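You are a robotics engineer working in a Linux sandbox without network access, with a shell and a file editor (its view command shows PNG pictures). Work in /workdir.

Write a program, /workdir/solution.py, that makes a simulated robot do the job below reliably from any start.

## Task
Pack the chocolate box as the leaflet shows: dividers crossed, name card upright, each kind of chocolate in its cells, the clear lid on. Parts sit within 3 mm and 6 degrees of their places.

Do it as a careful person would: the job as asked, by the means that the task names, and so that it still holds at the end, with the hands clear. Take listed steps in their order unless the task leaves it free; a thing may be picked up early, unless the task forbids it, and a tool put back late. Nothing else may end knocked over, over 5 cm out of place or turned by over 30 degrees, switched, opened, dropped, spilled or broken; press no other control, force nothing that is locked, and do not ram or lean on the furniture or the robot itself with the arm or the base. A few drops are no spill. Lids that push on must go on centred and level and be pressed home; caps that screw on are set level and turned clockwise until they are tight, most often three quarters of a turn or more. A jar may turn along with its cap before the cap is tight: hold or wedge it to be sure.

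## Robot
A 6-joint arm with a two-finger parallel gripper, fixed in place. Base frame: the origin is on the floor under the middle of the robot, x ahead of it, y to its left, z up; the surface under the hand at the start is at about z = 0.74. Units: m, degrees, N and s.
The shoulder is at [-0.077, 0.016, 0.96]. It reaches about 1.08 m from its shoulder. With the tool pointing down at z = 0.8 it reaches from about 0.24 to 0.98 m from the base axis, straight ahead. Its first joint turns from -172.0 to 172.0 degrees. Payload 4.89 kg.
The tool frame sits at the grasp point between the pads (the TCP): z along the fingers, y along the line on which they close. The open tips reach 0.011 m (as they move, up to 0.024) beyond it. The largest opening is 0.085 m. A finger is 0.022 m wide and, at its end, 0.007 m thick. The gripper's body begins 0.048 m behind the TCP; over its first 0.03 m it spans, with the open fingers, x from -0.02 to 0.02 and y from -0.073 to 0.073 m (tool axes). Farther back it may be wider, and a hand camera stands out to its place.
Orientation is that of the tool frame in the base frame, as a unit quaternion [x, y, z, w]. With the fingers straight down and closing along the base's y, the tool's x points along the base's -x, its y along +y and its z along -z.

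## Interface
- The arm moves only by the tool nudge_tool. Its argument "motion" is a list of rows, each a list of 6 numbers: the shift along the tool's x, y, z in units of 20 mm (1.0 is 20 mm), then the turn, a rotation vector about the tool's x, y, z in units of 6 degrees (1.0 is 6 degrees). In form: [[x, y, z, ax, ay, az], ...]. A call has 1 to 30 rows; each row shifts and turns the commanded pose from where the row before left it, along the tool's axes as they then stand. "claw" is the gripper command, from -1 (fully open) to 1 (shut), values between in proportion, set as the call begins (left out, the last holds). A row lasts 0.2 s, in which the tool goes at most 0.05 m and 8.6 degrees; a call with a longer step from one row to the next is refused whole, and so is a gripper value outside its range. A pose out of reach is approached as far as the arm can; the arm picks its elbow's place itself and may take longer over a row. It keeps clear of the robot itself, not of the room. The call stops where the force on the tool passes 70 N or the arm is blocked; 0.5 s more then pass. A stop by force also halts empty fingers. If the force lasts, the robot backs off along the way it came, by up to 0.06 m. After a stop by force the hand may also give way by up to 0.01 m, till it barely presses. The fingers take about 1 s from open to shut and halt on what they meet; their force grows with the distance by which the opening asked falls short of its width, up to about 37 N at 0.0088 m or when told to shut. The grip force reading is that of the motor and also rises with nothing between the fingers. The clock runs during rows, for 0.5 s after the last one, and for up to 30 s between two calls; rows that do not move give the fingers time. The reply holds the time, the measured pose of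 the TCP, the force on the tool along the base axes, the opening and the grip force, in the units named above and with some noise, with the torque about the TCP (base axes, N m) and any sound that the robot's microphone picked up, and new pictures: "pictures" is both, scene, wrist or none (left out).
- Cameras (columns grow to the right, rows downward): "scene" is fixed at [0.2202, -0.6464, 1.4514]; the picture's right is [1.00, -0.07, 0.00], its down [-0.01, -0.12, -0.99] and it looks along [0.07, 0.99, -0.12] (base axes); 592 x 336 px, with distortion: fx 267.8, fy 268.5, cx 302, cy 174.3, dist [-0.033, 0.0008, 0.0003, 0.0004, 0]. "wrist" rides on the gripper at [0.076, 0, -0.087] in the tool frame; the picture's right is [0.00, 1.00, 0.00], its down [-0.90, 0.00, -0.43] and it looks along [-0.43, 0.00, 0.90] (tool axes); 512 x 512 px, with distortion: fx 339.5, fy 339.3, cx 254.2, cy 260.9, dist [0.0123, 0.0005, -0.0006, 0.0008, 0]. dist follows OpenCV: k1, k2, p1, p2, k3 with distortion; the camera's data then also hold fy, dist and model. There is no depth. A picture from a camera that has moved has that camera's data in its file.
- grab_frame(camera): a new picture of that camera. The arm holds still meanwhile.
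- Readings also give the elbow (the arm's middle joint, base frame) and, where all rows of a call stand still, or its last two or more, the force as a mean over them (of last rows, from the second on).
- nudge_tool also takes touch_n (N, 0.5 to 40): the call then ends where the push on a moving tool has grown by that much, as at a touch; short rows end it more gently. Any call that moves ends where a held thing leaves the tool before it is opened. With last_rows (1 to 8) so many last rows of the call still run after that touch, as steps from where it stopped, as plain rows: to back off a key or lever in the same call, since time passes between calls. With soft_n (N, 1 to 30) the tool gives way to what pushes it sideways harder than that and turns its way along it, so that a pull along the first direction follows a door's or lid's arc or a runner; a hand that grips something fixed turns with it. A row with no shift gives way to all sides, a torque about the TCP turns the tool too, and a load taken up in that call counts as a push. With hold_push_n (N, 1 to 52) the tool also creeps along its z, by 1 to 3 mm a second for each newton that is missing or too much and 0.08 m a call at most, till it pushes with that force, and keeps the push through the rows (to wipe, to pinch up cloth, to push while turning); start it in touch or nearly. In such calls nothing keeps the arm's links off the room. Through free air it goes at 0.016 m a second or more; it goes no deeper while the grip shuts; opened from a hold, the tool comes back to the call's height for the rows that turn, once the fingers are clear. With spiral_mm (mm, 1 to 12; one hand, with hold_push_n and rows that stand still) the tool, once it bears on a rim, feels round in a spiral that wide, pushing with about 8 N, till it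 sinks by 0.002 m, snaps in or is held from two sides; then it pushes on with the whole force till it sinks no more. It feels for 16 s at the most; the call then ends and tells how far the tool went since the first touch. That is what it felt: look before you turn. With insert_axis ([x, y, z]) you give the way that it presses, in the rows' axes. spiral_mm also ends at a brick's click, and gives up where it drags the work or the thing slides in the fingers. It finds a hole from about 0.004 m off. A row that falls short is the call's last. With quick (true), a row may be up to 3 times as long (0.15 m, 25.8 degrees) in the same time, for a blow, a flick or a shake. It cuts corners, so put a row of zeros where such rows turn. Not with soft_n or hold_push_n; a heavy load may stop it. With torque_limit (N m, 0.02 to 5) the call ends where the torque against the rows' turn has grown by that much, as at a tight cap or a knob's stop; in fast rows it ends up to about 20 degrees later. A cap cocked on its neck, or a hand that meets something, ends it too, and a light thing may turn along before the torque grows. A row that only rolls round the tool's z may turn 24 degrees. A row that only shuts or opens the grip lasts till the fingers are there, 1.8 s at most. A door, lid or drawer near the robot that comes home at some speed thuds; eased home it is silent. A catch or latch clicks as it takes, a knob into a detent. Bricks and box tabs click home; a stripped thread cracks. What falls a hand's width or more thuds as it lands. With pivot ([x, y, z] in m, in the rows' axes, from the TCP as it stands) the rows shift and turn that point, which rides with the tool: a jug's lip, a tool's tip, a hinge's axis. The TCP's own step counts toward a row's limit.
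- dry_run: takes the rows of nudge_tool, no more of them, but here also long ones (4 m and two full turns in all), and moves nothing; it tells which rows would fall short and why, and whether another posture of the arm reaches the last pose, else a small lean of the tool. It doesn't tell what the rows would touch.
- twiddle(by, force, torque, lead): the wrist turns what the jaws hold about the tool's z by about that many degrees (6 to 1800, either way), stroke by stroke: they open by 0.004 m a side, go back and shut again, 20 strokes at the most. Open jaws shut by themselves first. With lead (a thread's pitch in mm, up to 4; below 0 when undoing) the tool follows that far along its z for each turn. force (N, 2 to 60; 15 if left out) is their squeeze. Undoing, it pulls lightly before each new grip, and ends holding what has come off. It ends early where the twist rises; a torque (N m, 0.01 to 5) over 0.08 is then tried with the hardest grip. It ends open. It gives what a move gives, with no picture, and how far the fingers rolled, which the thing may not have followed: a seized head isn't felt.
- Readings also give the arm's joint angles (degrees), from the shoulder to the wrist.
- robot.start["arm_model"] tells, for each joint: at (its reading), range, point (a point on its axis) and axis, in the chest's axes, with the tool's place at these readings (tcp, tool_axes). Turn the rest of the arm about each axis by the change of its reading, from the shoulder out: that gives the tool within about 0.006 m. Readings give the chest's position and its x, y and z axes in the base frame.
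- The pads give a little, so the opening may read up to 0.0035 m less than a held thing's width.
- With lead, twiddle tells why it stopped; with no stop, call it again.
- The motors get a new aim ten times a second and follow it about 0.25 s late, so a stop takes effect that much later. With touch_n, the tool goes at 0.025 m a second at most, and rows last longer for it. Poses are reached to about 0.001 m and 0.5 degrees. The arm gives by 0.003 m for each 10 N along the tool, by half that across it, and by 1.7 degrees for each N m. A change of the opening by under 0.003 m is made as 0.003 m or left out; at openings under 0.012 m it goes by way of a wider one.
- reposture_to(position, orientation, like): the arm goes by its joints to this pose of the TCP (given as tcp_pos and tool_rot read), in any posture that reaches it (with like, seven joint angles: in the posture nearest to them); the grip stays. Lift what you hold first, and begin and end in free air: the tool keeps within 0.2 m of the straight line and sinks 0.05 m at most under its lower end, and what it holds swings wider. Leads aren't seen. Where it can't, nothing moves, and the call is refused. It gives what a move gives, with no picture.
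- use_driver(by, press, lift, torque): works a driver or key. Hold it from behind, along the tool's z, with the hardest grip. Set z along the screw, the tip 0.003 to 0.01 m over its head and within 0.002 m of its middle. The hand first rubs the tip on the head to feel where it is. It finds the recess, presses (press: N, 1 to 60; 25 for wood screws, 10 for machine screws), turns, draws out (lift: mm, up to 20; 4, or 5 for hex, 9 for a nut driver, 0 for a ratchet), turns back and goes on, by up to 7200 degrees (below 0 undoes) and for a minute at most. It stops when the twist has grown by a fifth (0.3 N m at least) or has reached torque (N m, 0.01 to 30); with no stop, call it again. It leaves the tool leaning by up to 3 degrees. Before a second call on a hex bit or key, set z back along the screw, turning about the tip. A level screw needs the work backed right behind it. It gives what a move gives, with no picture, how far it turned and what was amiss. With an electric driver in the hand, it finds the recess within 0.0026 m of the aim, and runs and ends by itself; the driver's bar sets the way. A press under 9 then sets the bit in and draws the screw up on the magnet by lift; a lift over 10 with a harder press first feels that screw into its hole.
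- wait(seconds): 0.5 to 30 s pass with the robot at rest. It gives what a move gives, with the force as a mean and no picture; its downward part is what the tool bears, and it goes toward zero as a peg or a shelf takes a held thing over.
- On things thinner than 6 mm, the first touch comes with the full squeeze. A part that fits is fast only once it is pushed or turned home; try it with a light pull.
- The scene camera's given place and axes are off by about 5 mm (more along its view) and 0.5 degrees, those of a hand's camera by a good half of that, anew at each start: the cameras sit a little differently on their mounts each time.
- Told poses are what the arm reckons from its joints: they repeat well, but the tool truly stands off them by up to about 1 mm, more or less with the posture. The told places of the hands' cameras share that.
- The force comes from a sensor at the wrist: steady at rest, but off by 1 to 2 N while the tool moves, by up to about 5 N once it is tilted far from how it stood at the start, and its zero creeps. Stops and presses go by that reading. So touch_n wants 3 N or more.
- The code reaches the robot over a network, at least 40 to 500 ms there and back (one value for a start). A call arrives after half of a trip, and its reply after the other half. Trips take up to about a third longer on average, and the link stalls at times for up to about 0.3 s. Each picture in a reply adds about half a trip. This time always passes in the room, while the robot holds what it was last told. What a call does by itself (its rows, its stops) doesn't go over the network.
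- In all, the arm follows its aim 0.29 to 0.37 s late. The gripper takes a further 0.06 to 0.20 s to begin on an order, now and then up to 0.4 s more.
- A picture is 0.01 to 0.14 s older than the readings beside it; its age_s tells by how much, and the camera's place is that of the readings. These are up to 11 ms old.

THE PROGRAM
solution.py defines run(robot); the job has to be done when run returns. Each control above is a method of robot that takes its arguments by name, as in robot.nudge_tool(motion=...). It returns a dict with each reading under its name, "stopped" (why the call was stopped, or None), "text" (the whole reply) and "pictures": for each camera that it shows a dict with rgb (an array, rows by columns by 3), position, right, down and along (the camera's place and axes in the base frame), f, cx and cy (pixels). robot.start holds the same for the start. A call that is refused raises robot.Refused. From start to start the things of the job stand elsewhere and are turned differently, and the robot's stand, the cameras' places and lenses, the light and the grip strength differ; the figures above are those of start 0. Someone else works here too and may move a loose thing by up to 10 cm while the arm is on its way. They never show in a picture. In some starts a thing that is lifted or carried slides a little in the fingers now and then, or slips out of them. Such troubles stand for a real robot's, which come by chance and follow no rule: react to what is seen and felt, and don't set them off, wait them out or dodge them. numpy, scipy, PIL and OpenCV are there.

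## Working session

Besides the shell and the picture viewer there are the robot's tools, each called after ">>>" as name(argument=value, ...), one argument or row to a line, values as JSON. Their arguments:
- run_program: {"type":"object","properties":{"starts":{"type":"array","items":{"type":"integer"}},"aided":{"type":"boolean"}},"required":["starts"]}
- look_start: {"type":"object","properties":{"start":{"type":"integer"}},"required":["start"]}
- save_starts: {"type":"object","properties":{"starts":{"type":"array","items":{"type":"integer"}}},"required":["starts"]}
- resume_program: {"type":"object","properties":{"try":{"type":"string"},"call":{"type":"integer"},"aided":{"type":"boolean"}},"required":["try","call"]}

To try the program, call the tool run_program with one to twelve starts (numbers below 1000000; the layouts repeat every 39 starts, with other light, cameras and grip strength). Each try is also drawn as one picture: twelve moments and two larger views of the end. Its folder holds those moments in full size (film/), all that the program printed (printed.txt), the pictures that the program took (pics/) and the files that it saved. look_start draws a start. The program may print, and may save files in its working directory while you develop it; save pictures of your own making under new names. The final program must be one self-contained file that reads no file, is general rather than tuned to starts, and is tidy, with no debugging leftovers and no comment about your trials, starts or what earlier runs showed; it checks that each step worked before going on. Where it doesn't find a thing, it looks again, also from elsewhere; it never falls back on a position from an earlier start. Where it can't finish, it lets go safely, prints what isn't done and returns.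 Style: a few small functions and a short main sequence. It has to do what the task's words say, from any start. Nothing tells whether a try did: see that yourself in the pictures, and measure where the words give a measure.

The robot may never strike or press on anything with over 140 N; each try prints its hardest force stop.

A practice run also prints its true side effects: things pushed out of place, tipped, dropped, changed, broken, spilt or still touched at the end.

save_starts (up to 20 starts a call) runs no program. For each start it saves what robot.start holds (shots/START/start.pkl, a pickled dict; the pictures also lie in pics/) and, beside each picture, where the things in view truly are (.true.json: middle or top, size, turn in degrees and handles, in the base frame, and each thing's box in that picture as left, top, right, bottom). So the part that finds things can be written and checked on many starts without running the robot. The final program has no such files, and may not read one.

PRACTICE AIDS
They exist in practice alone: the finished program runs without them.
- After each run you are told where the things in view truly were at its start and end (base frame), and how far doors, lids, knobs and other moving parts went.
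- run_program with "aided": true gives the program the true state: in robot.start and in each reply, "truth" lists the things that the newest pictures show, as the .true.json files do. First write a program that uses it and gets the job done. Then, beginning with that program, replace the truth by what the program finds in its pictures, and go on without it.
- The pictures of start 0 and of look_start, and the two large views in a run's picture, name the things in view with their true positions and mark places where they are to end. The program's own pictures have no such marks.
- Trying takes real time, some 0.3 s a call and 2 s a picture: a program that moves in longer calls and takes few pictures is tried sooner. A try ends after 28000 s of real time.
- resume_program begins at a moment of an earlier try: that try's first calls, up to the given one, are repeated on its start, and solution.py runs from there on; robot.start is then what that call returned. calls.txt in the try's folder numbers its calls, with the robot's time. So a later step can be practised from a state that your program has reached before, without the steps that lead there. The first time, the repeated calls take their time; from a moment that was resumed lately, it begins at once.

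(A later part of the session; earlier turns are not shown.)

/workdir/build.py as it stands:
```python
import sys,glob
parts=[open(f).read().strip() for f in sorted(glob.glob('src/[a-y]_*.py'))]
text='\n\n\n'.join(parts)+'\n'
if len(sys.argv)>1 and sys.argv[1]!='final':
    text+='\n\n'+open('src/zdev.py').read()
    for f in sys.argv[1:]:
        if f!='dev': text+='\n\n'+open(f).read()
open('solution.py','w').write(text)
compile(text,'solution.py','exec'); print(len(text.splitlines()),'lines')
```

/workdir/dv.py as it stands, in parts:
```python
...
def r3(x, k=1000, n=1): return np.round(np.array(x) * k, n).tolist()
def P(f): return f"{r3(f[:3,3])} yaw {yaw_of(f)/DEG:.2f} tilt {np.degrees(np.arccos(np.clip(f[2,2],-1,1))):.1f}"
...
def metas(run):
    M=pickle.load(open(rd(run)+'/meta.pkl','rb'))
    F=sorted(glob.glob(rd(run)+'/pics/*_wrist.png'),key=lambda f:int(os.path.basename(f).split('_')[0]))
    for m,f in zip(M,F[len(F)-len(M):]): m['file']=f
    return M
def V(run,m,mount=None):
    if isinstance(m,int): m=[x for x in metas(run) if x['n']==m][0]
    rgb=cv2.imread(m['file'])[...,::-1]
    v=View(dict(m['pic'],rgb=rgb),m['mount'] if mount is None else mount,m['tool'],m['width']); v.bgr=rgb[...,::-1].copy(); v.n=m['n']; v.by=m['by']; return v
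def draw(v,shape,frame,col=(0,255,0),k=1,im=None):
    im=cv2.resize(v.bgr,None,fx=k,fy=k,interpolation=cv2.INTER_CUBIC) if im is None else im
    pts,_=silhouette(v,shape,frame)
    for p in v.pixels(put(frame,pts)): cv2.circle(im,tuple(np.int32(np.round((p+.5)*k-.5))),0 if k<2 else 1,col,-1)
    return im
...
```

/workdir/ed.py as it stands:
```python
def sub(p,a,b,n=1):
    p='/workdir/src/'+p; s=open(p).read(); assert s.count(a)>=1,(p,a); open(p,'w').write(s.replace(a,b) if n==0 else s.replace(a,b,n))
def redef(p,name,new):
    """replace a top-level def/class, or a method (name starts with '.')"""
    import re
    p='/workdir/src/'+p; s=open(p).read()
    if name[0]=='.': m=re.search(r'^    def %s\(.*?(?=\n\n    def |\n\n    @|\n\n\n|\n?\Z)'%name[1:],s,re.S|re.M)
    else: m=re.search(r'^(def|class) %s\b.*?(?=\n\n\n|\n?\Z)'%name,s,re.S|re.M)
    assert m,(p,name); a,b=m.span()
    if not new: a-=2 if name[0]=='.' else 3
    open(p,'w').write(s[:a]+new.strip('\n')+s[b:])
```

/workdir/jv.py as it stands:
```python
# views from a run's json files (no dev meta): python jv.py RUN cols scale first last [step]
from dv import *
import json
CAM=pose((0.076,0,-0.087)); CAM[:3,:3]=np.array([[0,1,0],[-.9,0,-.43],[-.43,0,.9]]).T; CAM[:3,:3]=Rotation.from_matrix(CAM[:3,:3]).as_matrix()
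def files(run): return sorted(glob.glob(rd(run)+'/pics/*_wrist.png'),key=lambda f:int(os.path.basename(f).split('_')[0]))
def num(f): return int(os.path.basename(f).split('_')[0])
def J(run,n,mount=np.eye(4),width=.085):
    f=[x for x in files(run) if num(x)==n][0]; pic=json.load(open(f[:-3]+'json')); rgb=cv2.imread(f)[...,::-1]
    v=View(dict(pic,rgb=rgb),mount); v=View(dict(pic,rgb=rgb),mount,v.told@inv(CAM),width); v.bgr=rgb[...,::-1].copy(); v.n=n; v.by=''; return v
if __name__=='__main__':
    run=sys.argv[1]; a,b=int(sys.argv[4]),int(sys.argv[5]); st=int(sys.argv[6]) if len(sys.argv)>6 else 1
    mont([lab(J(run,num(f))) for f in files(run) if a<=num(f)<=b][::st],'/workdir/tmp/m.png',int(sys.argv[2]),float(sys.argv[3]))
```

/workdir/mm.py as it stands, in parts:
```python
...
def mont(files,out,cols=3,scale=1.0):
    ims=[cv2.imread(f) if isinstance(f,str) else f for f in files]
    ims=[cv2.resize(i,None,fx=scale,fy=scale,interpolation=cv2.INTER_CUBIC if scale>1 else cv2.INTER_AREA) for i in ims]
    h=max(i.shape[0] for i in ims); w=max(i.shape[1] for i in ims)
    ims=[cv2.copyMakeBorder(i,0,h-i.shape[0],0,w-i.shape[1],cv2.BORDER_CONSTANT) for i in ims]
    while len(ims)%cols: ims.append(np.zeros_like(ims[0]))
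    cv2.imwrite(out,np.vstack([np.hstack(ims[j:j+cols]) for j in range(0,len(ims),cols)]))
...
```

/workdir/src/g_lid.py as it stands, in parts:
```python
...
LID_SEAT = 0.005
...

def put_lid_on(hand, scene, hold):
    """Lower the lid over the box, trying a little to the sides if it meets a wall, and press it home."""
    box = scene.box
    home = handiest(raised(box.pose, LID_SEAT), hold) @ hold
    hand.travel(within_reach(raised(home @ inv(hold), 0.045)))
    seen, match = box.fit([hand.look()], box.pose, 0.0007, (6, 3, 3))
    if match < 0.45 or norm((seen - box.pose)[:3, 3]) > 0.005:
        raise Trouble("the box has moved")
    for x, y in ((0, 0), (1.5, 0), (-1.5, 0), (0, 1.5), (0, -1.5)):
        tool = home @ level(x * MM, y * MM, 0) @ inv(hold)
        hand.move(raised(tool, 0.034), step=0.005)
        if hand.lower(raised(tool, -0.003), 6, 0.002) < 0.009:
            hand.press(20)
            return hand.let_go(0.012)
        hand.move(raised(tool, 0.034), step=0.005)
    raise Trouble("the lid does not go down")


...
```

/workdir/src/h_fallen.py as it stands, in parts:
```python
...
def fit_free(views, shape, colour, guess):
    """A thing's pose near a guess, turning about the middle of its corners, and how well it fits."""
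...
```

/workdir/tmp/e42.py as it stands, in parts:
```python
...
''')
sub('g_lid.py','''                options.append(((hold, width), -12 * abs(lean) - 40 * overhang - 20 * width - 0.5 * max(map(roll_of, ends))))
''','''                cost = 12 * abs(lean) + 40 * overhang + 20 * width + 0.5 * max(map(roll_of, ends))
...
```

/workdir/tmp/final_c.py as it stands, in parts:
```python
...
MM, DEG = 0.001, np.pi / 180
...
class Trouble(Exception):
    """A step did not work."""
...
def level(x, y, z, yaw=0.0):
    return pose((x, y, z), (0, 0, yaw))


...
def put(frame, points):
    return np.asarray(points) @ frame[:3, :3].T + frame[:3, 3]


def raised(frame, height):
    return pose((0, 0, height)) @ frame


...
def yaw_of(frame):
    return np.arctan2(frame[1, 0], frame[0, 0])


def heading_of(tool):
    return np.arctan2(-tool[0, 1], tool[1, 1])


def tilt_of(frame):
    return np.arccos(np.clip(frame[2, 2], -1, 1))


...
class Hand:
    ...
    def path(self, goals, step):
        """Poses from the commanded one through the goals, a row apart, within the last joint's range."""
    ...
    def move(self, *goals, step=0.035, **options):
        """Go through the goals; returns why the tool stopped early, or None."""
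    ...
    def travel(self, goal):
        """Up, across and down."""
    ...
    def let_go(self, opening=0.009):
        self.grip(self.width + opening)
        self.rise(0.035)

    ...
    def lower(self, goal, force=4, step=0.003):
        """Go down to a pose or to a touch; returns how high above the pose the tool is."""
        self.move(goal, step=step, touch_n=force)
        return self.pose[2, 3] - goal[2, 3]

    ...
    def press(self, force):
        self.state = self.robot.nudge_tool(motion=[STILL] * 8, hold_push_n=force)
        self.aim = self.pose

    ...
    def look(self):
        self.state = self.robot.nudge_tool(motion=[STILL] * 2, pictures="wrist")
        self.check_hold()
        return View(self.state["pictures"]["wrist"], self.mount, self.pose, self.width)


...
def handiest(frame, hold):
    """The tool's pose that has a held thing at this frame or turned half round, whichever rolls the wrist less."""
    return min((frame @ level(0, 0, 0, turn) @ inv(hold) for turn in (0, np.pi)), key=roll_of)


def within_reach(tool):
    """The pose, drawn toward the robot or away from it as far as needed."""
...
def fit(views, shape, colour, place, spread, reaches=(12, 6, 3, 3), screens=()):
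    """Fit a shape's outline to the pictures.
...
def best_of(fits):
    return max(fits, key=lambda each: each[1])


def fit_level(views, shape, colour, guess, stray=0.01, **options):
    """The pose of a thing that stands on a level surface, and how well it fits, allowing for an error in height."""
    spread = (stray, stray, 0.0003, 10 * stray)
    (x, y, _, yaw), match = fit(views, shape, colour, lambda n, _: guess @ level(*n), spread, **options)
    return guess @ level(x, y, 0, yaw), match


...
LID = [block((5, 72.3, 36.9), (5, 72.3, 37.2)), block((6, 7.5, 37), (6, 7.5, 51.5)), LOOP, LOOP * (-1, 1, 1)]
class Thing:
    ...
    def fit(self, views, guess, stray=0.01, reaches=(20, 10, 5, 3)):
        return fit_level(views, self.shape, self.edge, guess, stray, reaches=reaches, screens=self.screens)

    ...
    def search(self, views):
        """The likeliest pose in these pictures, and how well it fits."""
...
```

View /workdir/tmp/m.png

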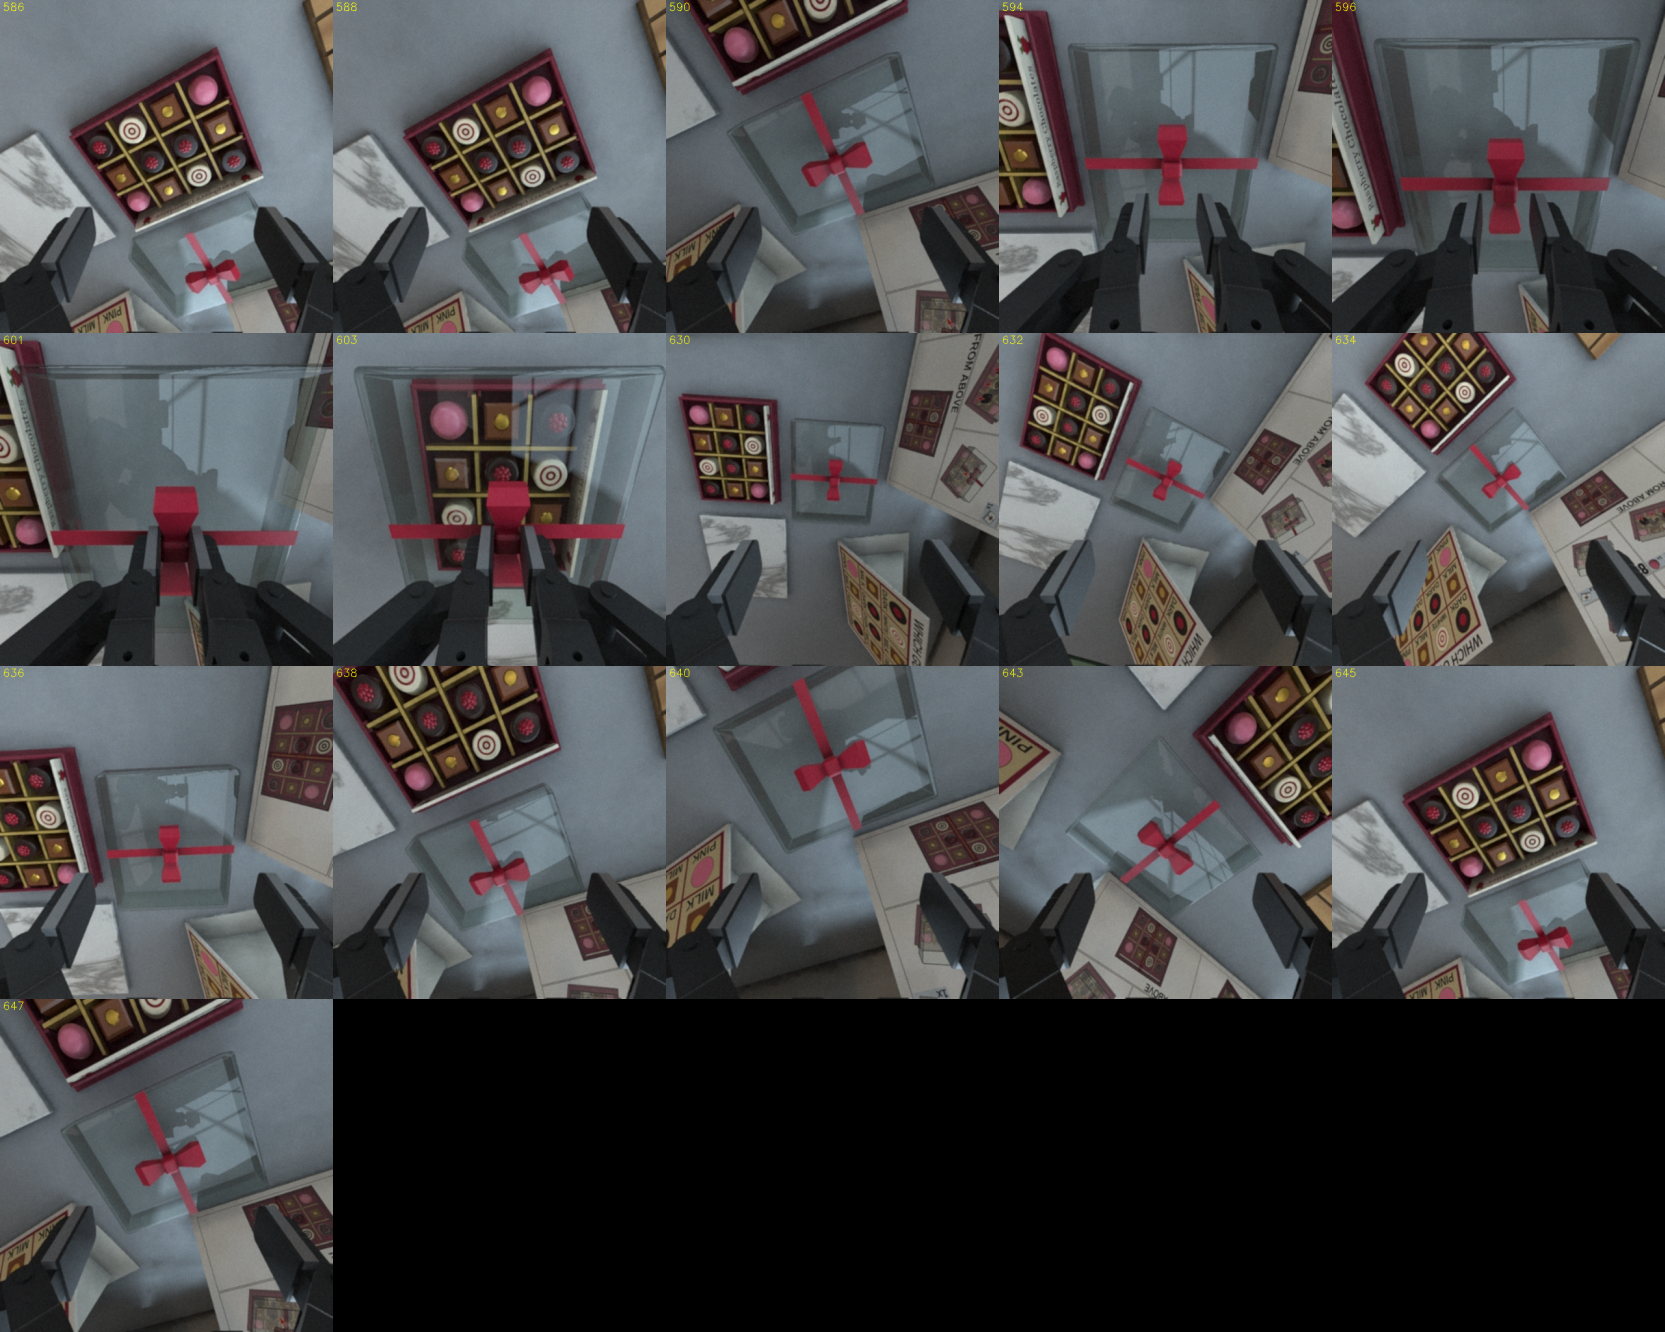

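```bash
cd /workdir && export PYTHONPATH=$PYTHONPATH:.:tmp; cat > tmp/q3.py <<'EOF'
from jv import *
cases=[('047_start233',601,603)]
for r in sorted(glob.glob('runs/047_start*')+glob.glob('runs/040_start*')):
    if 'packed' in open(r+'/printed.txt').read():
        F=files(r); cases.append((r,num(F[-5]),num(F[-4])))
ims=[]
for r,a,b in cases:
    va,vb=J(r,a,width=.016),J(r,b,width=.016)
    lean=0
    g=level(*put(va.tool,(0,0,.0245))[:2],va.tool[2,3]+.0245*va.tool[2,2]-.039,heading_of(va.tool))
    fa,ma=best_of(fit_level([va],LID,crimson,g@level(0,0,0,t),.004,reaches=(20,10,5,3)) for t in (0,np.pi/2))
    fa2,ma2=fit_level([va],LID,scarlet,fa,.002,reaches=(10,5,3))
    hold=inv(va.tool)@fa
    fb,mb=fit_level([vb],LID,scarlet,vb.tool@hold,.002,reaches=(14,7,3))
    d=inv(vb.tool@hold)@fb; d2=inv(fa)@fa2
    ff,mf=fit_free([vb],LID,scarlet,vb.tool@hold)
    print(r[-12:],f'{ma:.2f} {ma2:.2f} {mb:.2f}',r3(d2[:2,3]),'| over box',r3(d[:2,3]),f'{yaw_of(d)/DEG:.2f}','| free',P(inv(vb.tool@hold)@ff),f'{mf:.2f}')
    if len(ims)<2: ims.append(draw(vb,LID,fb,k=1.5))
mont(ims,'/workdir/tmp/m.png',2,1)
EOF
python tmp/q3.py; grep -n "def fit_free" -A10 src/h_fallen.py
```

```text
047_start233 0.92 0.87 0.87 [0.3, 0.0] | over box [-0.8, 0.0] 0.15 | free [-0.3, -0.2, -3.0] yaw -0.00 tilt 0.2 0.87
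040_start213 1.00 0.99 0.97 [0.2, -0.0] | over box [0.1, 0.0] 0.02 | free [0.2, 0.2, 3.4] yaw 0.13 tilt 0.3 0.85
040_start214 1.00 0.92 1.00 [0.1, -0.0] | over box [-0.1, -0.0] 0.02 | free [0.0, -0.1, 2.0] yaw -0.08 tilt 0.2 0.93
040_start215 0.99 0.96 0.93 [-0.0, 0.0] | over box [-0.4, 0.0] -0.03 | free [0.8, 0.2, -5.1] yaw 0.06 tilt 0.4 0.65
040_start216 0.99 0.71 0.85 [-0.1, -0.5] | over box [-0.0, -2.8] -0.05 | free [0.1, 0.4, 8.1] yaw -0.01 tilt 0.2 0.97
040_start217 1.00 0.98 0.99 [0.2, 0.0] | over box [-0.1, -0.0] -0.02 | free [-0.0, -0.0, 0.8] yaw -0.03 tilt 0.2 0.71
040_start218 1.00 0.99 0.95 [0.2, 0.0] | over box [0.0, 0.0] 0.04 | free [0.2, -0.0, 0.0] yaw 0.01 tilt 0.2 0.77
040_start219 0.96 0.95 0.98 [0.5, 0.1] | over box [0.5, 0.1] 0.04 | free [0.6, -0.1, -4.2] yaw -0.08 tilt 0.3 0.72
040_start220 1.00 1.00 1.00 [0.1, -0.0] | over box [0.2, 0.0] -0.00 | free [-0.1, 0.2, 3.4] yaw 0.17 tilt 0.3 0.65
040_start221 0.99 1.00 0.98 [0.2, 0.0] | over box [0.1, 0.0] 0.03 | free [-0.1, 0.1, -0.8] yaw 0.07 tilt 0.4 0.69
040_start222 1.00 0.94 0.96 [0.1, -0.0] | over box [-0.1, -0.1] -0.04 | free [0.7, 0.3, -2.2] yaw 0.19 tilt 0.6 0.89
040_start244 0.94 0.91 0.98 [0.3, 0.0] | over box [-0.4, -0.1] -0.11 | free [-0.7, -0.3, 0.5] yaw -0.22 tilt 0.3 0.74
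047_start223 0.98 0.94 0.94 [0.3, -0.0] | over box [-0.1, 0.1] 0.07 | free [0.3, -0.1, -1.8] yaw -0.01 tilt 0.3 0.94
047_start224 0.99 0.99 0.99 [0.1, -0.0] | over box [0.2, 0.0] 0.01 | free [-0.0, 0.4, 3.7] yaw 0.27 tilt 0.5 0.84
047_start225 1.00 1.00 0.99 [0.3, 0.0] | over box [0.1, 0.0] -0.02 | free [0.2, -0.0, -3.3] yaw -0.06 tilt 0.2 0.71
047_start226 0.99 1.00 0.99 [0.2, -0.0] | over box [0.0, -0.0] -0.02 | free [0.0, 0.0, 1.5] yaw -0.01 tilt 0.1 0.74
047_start227 1.00 0.98 0.99 [0.2, 0.0] | over box [-0.0, -0.1] 0.06 | free [-0.6, -0.4, 2.4] yaw -0.19 tilt 0.4 0.90
047_start228 0.98 1.00 0.99 [0.2, 0.0] | over box [-0.0, -0.0] -0.01 | free [0.5, 0.3, -2.8] yaw 0.18 tilt 0.4 0.87
047_start229 1.00 1.00 0.99 [0.3, -0.1] | over box [0.2, -0.0] 0.00 | free [0.1, 0.1, 4.4] yaw 0.10 tilt 0.4 0.81
047_start230 0.95 1.00 0.96 [0.3, 0.0] | over box [0.0, 0.0] -0.00 | free [0.6, 0.1, -3.9] yaw 0.06 tilt 0.3 0.74
047_start231 1.00 1.00 0.97 [0.1, -0.0] | over box [-0.1, -0.0] -0.00 | free [0.4, -0.3, -1.9] yaw -0.16 tilt 0.4 0.70
047_start232 0.92 0.88 0.87 [0.5, 0.1] | over box [0.2, 0.0] 0.03 | free [1.1, 0.2, -3.4] yaw 0.14 tilt 0.6 0.88
047_start233 0.93 0.88 0.87 [0.3, 0.0] | over box [-0.0, -0.1] -0.02 | free [-0.1, -0.1, 3.7] yaw -0.04 tilt 0.2 0.86
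047_start234 0.98 0.94 0.90 [0.2, -0.0] | over box [0.1, -0.0] 0.03 | free [0.1, 0.1, 5.9] yaw 0.05 tilt 0.6 0.81
47:def fit_free(views, shape, colour, guess):
48-    """A thing's pose near a guess, turning about the middle of its corners, and how well it fits."""
49-    middle = pose(np.vstack(shape).mean(0))
50-
51-    def place(numbers, _=None):
52-        return guess @ middle @ pose(numbers[:3], numbers[3:]) @ inv(middle)
53-
54-    numbers, match = fit(views, shape, colour, place, (0.015, 0.01, 0.01, 0.3, 0.1, 0.1), (24, 14, 8, 4, 3))
55-    seen = np.mean([view.shows(view.pixels(put(place(numbers), np.vstack(shape) * along))) for view in views
56-                    for along in np.linspace((0, 1, 1), (1, 1, 1), 6)])
57-    sunk = TABLE - put(place(numbers), np.vstack(shape))[:, 2].min()
```

```bash
cd /workdir && export PYTHONPATH=$PYTHONPATH:.:tmp; cat >> tmp/q3.py <<'EOF'
ims=[]
for n in (601,603,658,660):
    v=J('047_start233',n,width=.016); print(n,P(v.tool)); ims.append(lab(v))
mont(ims,'/workdir/tmp/m.png',4,.9)
EOF
python tmp/q3.py | tail -4; sed -n 540,575p runs/047_start233/calls.txt | tr '\n' ';'
```

```text
601 [393.0, 772.1, 853.0] yaw 179.77 tilt 179.8
603 [369.1, 603.2, 852.9] yaw -179.73 tilt 179.8
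658 [393.7, 772.3, 852.9] yaw 179.79 tilt 179.8
660 [369.8, 602.2, 853.0] yaw -179.68 tilt 179.8
540 1144.3 s nudge_tool;541 1146.4 s nudge_tool;542 1147.7 s nudge_tool;543 1149.8 s nudge_tool;544 1151.0 s nudge_tool;545 1153.6 s nudge_tool;546 1154.9 s nudge_tool;547 1156.6 s nudge_tool;548 1160.6 s nudge_tool;549 1162.7 s nudge_tool;550 1163.8 s nudge_tool;551 1168.0 s nudge_tool;552 1170.1 s nudge_tool;553 1171.2 s nudge_tool;554 1175.5 s nudge_tool;555 1177.5 s nudge_tool;556 1178.7 s nudge_tool;557 1181.2 s nudge_tool;558 1182.7 s nudge_tool;559 1183.7 s nudge_tool;560 1188.1 s nudge_tool;561 1190.2 s nudge_tool;562 1191.9 s nudge_tool;563 1194.4 s nudge_tool;564 1197.3 s nudge_tool;565 1199.0 s nudge_tool;566 1200.2 s nudge_tool;567 1201.9 s nudge_tool;568 1203.0 s nudge_tool;569 1205.7 s nudge_tool;570 1207.0 s nudge_tool;571 1209.8 s nudge_tool;572 1211.1 s nudge_tool;573 1213.2 s nudge_tool;574 1214.5 s nudge_tool;575 1216.8 s nudge_tool;
```

View /workdir/tmp/m.png

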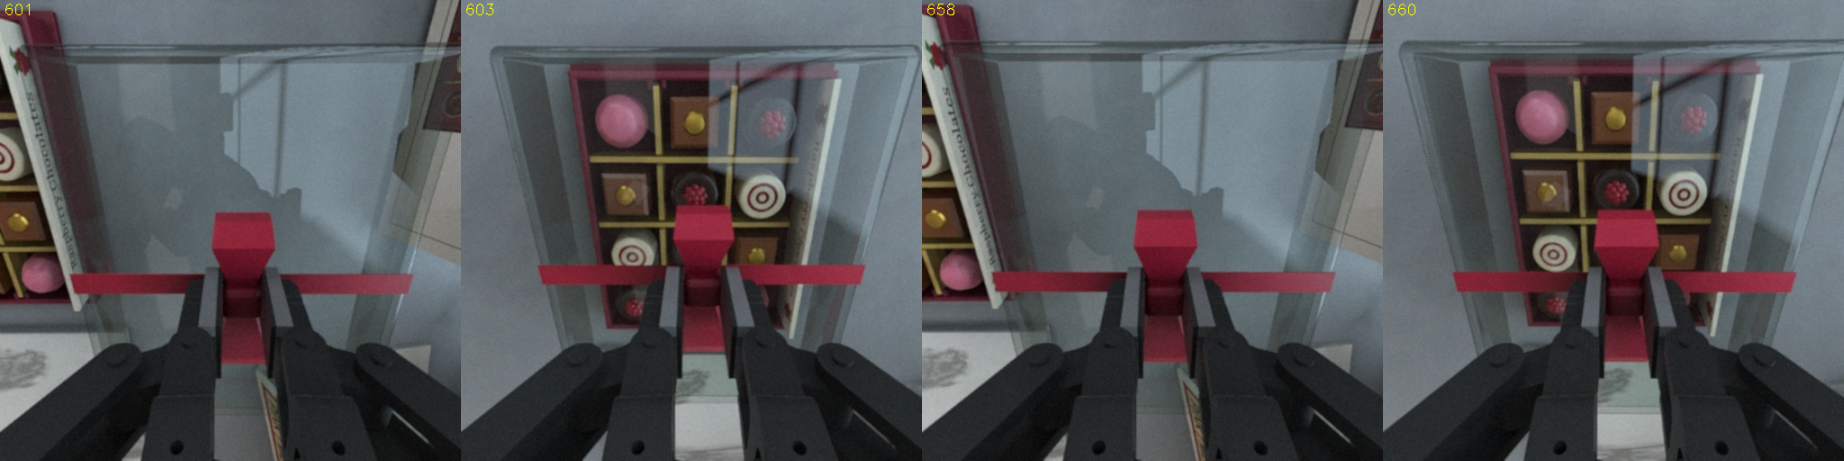

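```bash
cd /workdir && export PYTHONPATH=$PYTHONPATH:.:tmp; cat tmp/cal.py; cat > tmp/e52.py <<'EOF'
from ed import *
redef('g_lid.py','put_lid_on','''def after_carry(view, hold):
    """The lid's pose in the tool's frame, corrected if the picture shows that it has slid in the fingers."""
    slide, match = fit([view], LID, scarlet, lambda n, _: view.tool @ hold @ level(*n),
                       (0.002, 0.002, 0.001, DEG), (20, 10, 5, 3))
    return hold @ level(*slide) if match > 0.7 and norm(slide[:3]) > 0.002 else hold


def put_lid_on(hand, scene, hold):
    """Lower the lid over the box, trying a little to the sides if it meets a wall, and press it home."""
    box = scene.box
    home = handiest(raised(box.pose, LID_SEAT), hold) @ hold
    hand.travel(within_reach(raised(home @ inv(hold), 0.045)))
    view = hand.look()
    seen, match = box.fit([view], box.pose, 0.0007, (6, 3, 3))
    if match < 0.45 or norm((seen - box.pose)[:3, 3]) > 0.005:
        raise Trouble("the box has moved")
    hold = after_carry(view, hold)
    for x, y in ((0, 0), (1.5, 0), (-1.5, 0), (0, 1.5), (0, -1.5)):
        tool = home @ level(x * MM, y * MM, 0) @ inv(hold)
        hand.move(raised(tool, 0.034), step=0.005)
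        if hand.lower(raised(tool, -0.003), 6, 0.002) < 0.009:
            hand.press(20)
            return hand.let_go(0.012)
        hand.move(raised(tool, 0.034), step=0.005)
    raise Trouble("the lid does not go down")
''')
EOF
python tmp/e52.py; cat > tmp/q4.py <<'EOF'
from dv import *
import re
for r in sorted(glob.glob('runs/045_start*')+glob.glob('runs/03[0-9]_start*')):
    if not os.path.exists(r+'/meta.pkl'): continue
    M=metas(r)
    for i,m in enumerate(M):
        if m['by']=='put_lid_on':
            va,vb=V(r,M[i-1]),V(r,m)
            l=[x for x in open(r+'/dev.txt').read().split(f"look #{va.n} by")[1].splitlines() if x.startswith(' fit(lid')][0]
            x,y,z,yaw=map(float,re.search(r'-> \(\[([-\d.]+), ([-\d.]+), ([-\d.]+)\] yaw ([-\d.]+)',l).groups())
            hold=inv(va.tool)@level(x*MM,y*MM,z*MM,yaw*DEG)
            s,mt=fit([vb], LID, scarlet, lambda n, _: vb.tool @ hold @ level(*n),(0.002, 0.002, 0.001, DEG), (20, 10, 5, 3))
            h2=hold@level(.001,0,.007)
            s2,mt2=fit([vb], LID, scarlet, lambda n, _: vb.tool @ h2 @ level(*n),(0.002, 0.002, 0.001, DEG), (20, 10, 5, 3))
            print(r[5:],vb.n,r3(s[:3]),f'{s[3]/DEG:.2f} {mt:.2f}',f'w {vb.width:.3f} tilt {tilt_of(vb.tool)/DEG:.0f}',r3(s2[:3]),f'{mt2:.2f}')
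EOF
python tmp/q4.py
```

```text
from jv import *
def calib(run,ns,boxguess):
    box=Thing("box", BOX, maroon, crimson, 0.015); box.pose=boxguess
    views=[J(run,n) for n in ns]
    def place(numbers, view):
        view.mount = pose(numbers[3:6], numbers[6:])
        return box.pose @ level(numbers[0], numbers[1], 0, numbers[2])
    spread = [0.01, 0.01, 0.1] + [0.003] * 3 + [0.35 * DEG] * 3
    numbers, m = fit(views, box.shape, box.edge, place, spread, (20, 10, 5, 3, 3), box.screens)
    frame = [place(numbers, view) for view in views][0]
    box.pose=frame
    return views[0].mount, box, m
030_start110 1030 [0.3, 0.3, 0.4] -0.09 0.99 w 0.016 tilt 180 [-0.8, 0.4, -6.5] 0.98
030_start111 818 [0.4, 0.3, 1.3] -0.07 0.91 w 0.016 tilt 180 [-0.7, 0.3, -5.6] 0.91
030_start120 659 [-0.3, -0.2, 1.1] -0.00 0.98 w 0.016 tilt 180 [-1.2, -0.2, -5.7] 0.98
031_start103 700 [1.1, -0.3, 0.3] 0.15 0.98 w 0.016 tilt 180 [0.0, -0.3, -6.6] 0.98
031_start111 1178 [0.5, -0.2, 0.8] -0.02 0.95 w 0.016 tilt 180 [-0.5, -0.2, -6.1] 0.94
031_start121 826 [0.0, 0.3, 1.4] 0.19 0.91 w 0.016 tilt 180 [-0.9, 0.3, -5.5] 0.91
031_start125 1086 [-0.4, -0.2, 1.0] -0.07 1.00 w 0.016 tilt 180 [-1.4, -0.2, -5.9] 1.00
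032_start101 649 [-0.0, 0.4, 0.6] 0.05 0.99 w 0.016 tilt 180 [-1.1, 0.4, -6.3] 1.00
032_start107 859 [-0.2, -0.5, 0.9] 0.05 0.91 w 0.016 tilt 180 [-1.2, -0.5, -6.1] 0.90
032_start112 685 [0.0, 0.2, 0.5] -0.06 0.99 w 0.016 tilt 180 [-0.9, 0.2, -6.4] 0.99
032_start118 1370 [0.7, -0.3, 0.6] 0.02 0.95 w 0.068 tilt 164 [-0.3, -0.2, -6.4] 0.95
045_start108 734 [0.1, -0.1, 0.9] -0.06 0.94 w 0.016 tilt 180 [-0.8, -0.1, -6.0] 0.94
045_start212 687 [-0.1, 0.6, -0.1] -0.09 0.97 w 0.016 tilt 179 [-1.0, 0.6, -7.0] 0.97
045_start69 1077 [-0.2, 0.0, 0.7] 0.01 0.99 w 0.016 tilt 180 [-1.1, 0.0, -6.2] 1.00
045_start84 715 [0.0, 0.3, 0.8] 0.05 0.98 w 0.016 tilt 180 [-1.0, 0.3, -6.1] 0.98
```

```bash
cd /workdir && export PYTHONPATH=$PYTHONPATH:.:tmp; python - <<'EOF'
from ed import *
sub('g_lid.py','norm(slide[:3]) > 0.002 else','norm(slide[:3]) > 0.0025 else')
EOF
cat runs/03[3]_start*/printed.txt runs/040_start*/printed.txt runs/047_start*/printed.txt | sort | uniq -c | sort -rn; grep -l "go into its slots\|go into its cell\|stands too high" runs/*/printed.txt | tail -20; cat runs/0[23][0-9]_start*/dev.txt runs/04*/dev.txt 2>/dev/null | grep "^ lower" | grep ", 6, 0.0015)" | sed 's/.*-> \([-0-9.]*\).*/\1/' | awk '{printf "%d\n", ($1-0.003)*1000+100.5}' | sort -n | uniq -c | awk '{printf "%d:%d ", $2-100,$1}'
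```

```text
     33 The box is packed.
     30 Trying again: no pink chocolate is to be seen
     28 Trying again: the white chocolate is not between the fingers
     18 Trying again: it slipped out of the fingers
      7 Trying again: the name card will not stand
      4 Trying again: no dark chocolate is where one seemed to be
      3 Trying again: no white chocolate is where one seemed to be
      3 Trying again: no pink chocolate is where one seemed to be
      3 Trying again: no milk chocolate is where one seemed to be
      2 Trying again: the white chocolate has moved
      2 Stopped, as too many tries failed. Not done: chocolates, lid
      1 Trying again: the milk chocolate is not between the fingers
      1 Trying again: the lid does not go down
      1 Trying again: the fingers met something beside the milk chocolate
      1 Stopped, as too many tries failed. Not done: name card, chocolates, lid
runs/016_start100/printed.txt
runs/028_start106/printed.txt
runs/039_start50/printed.txt
-3:1 -2:39 -1:11 0:384 1:102 2:18 3:5 4:2 5:18 6:23 7:26 8:91 9:5 10:2 11:4 12:13 13:1 14:2 15:9 16:7 17:4 18:4 20:1 
```

```bash
cd /workdir && python build.py final && python tmp/lint.py | grep -v "unused \[\]"; awk 'length>120' solution.py; cp solution.py tmp/final_d.py
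```

```text
1788 lines
unused top ['run']
long fit 30
long calibrate 24
190 functions
```

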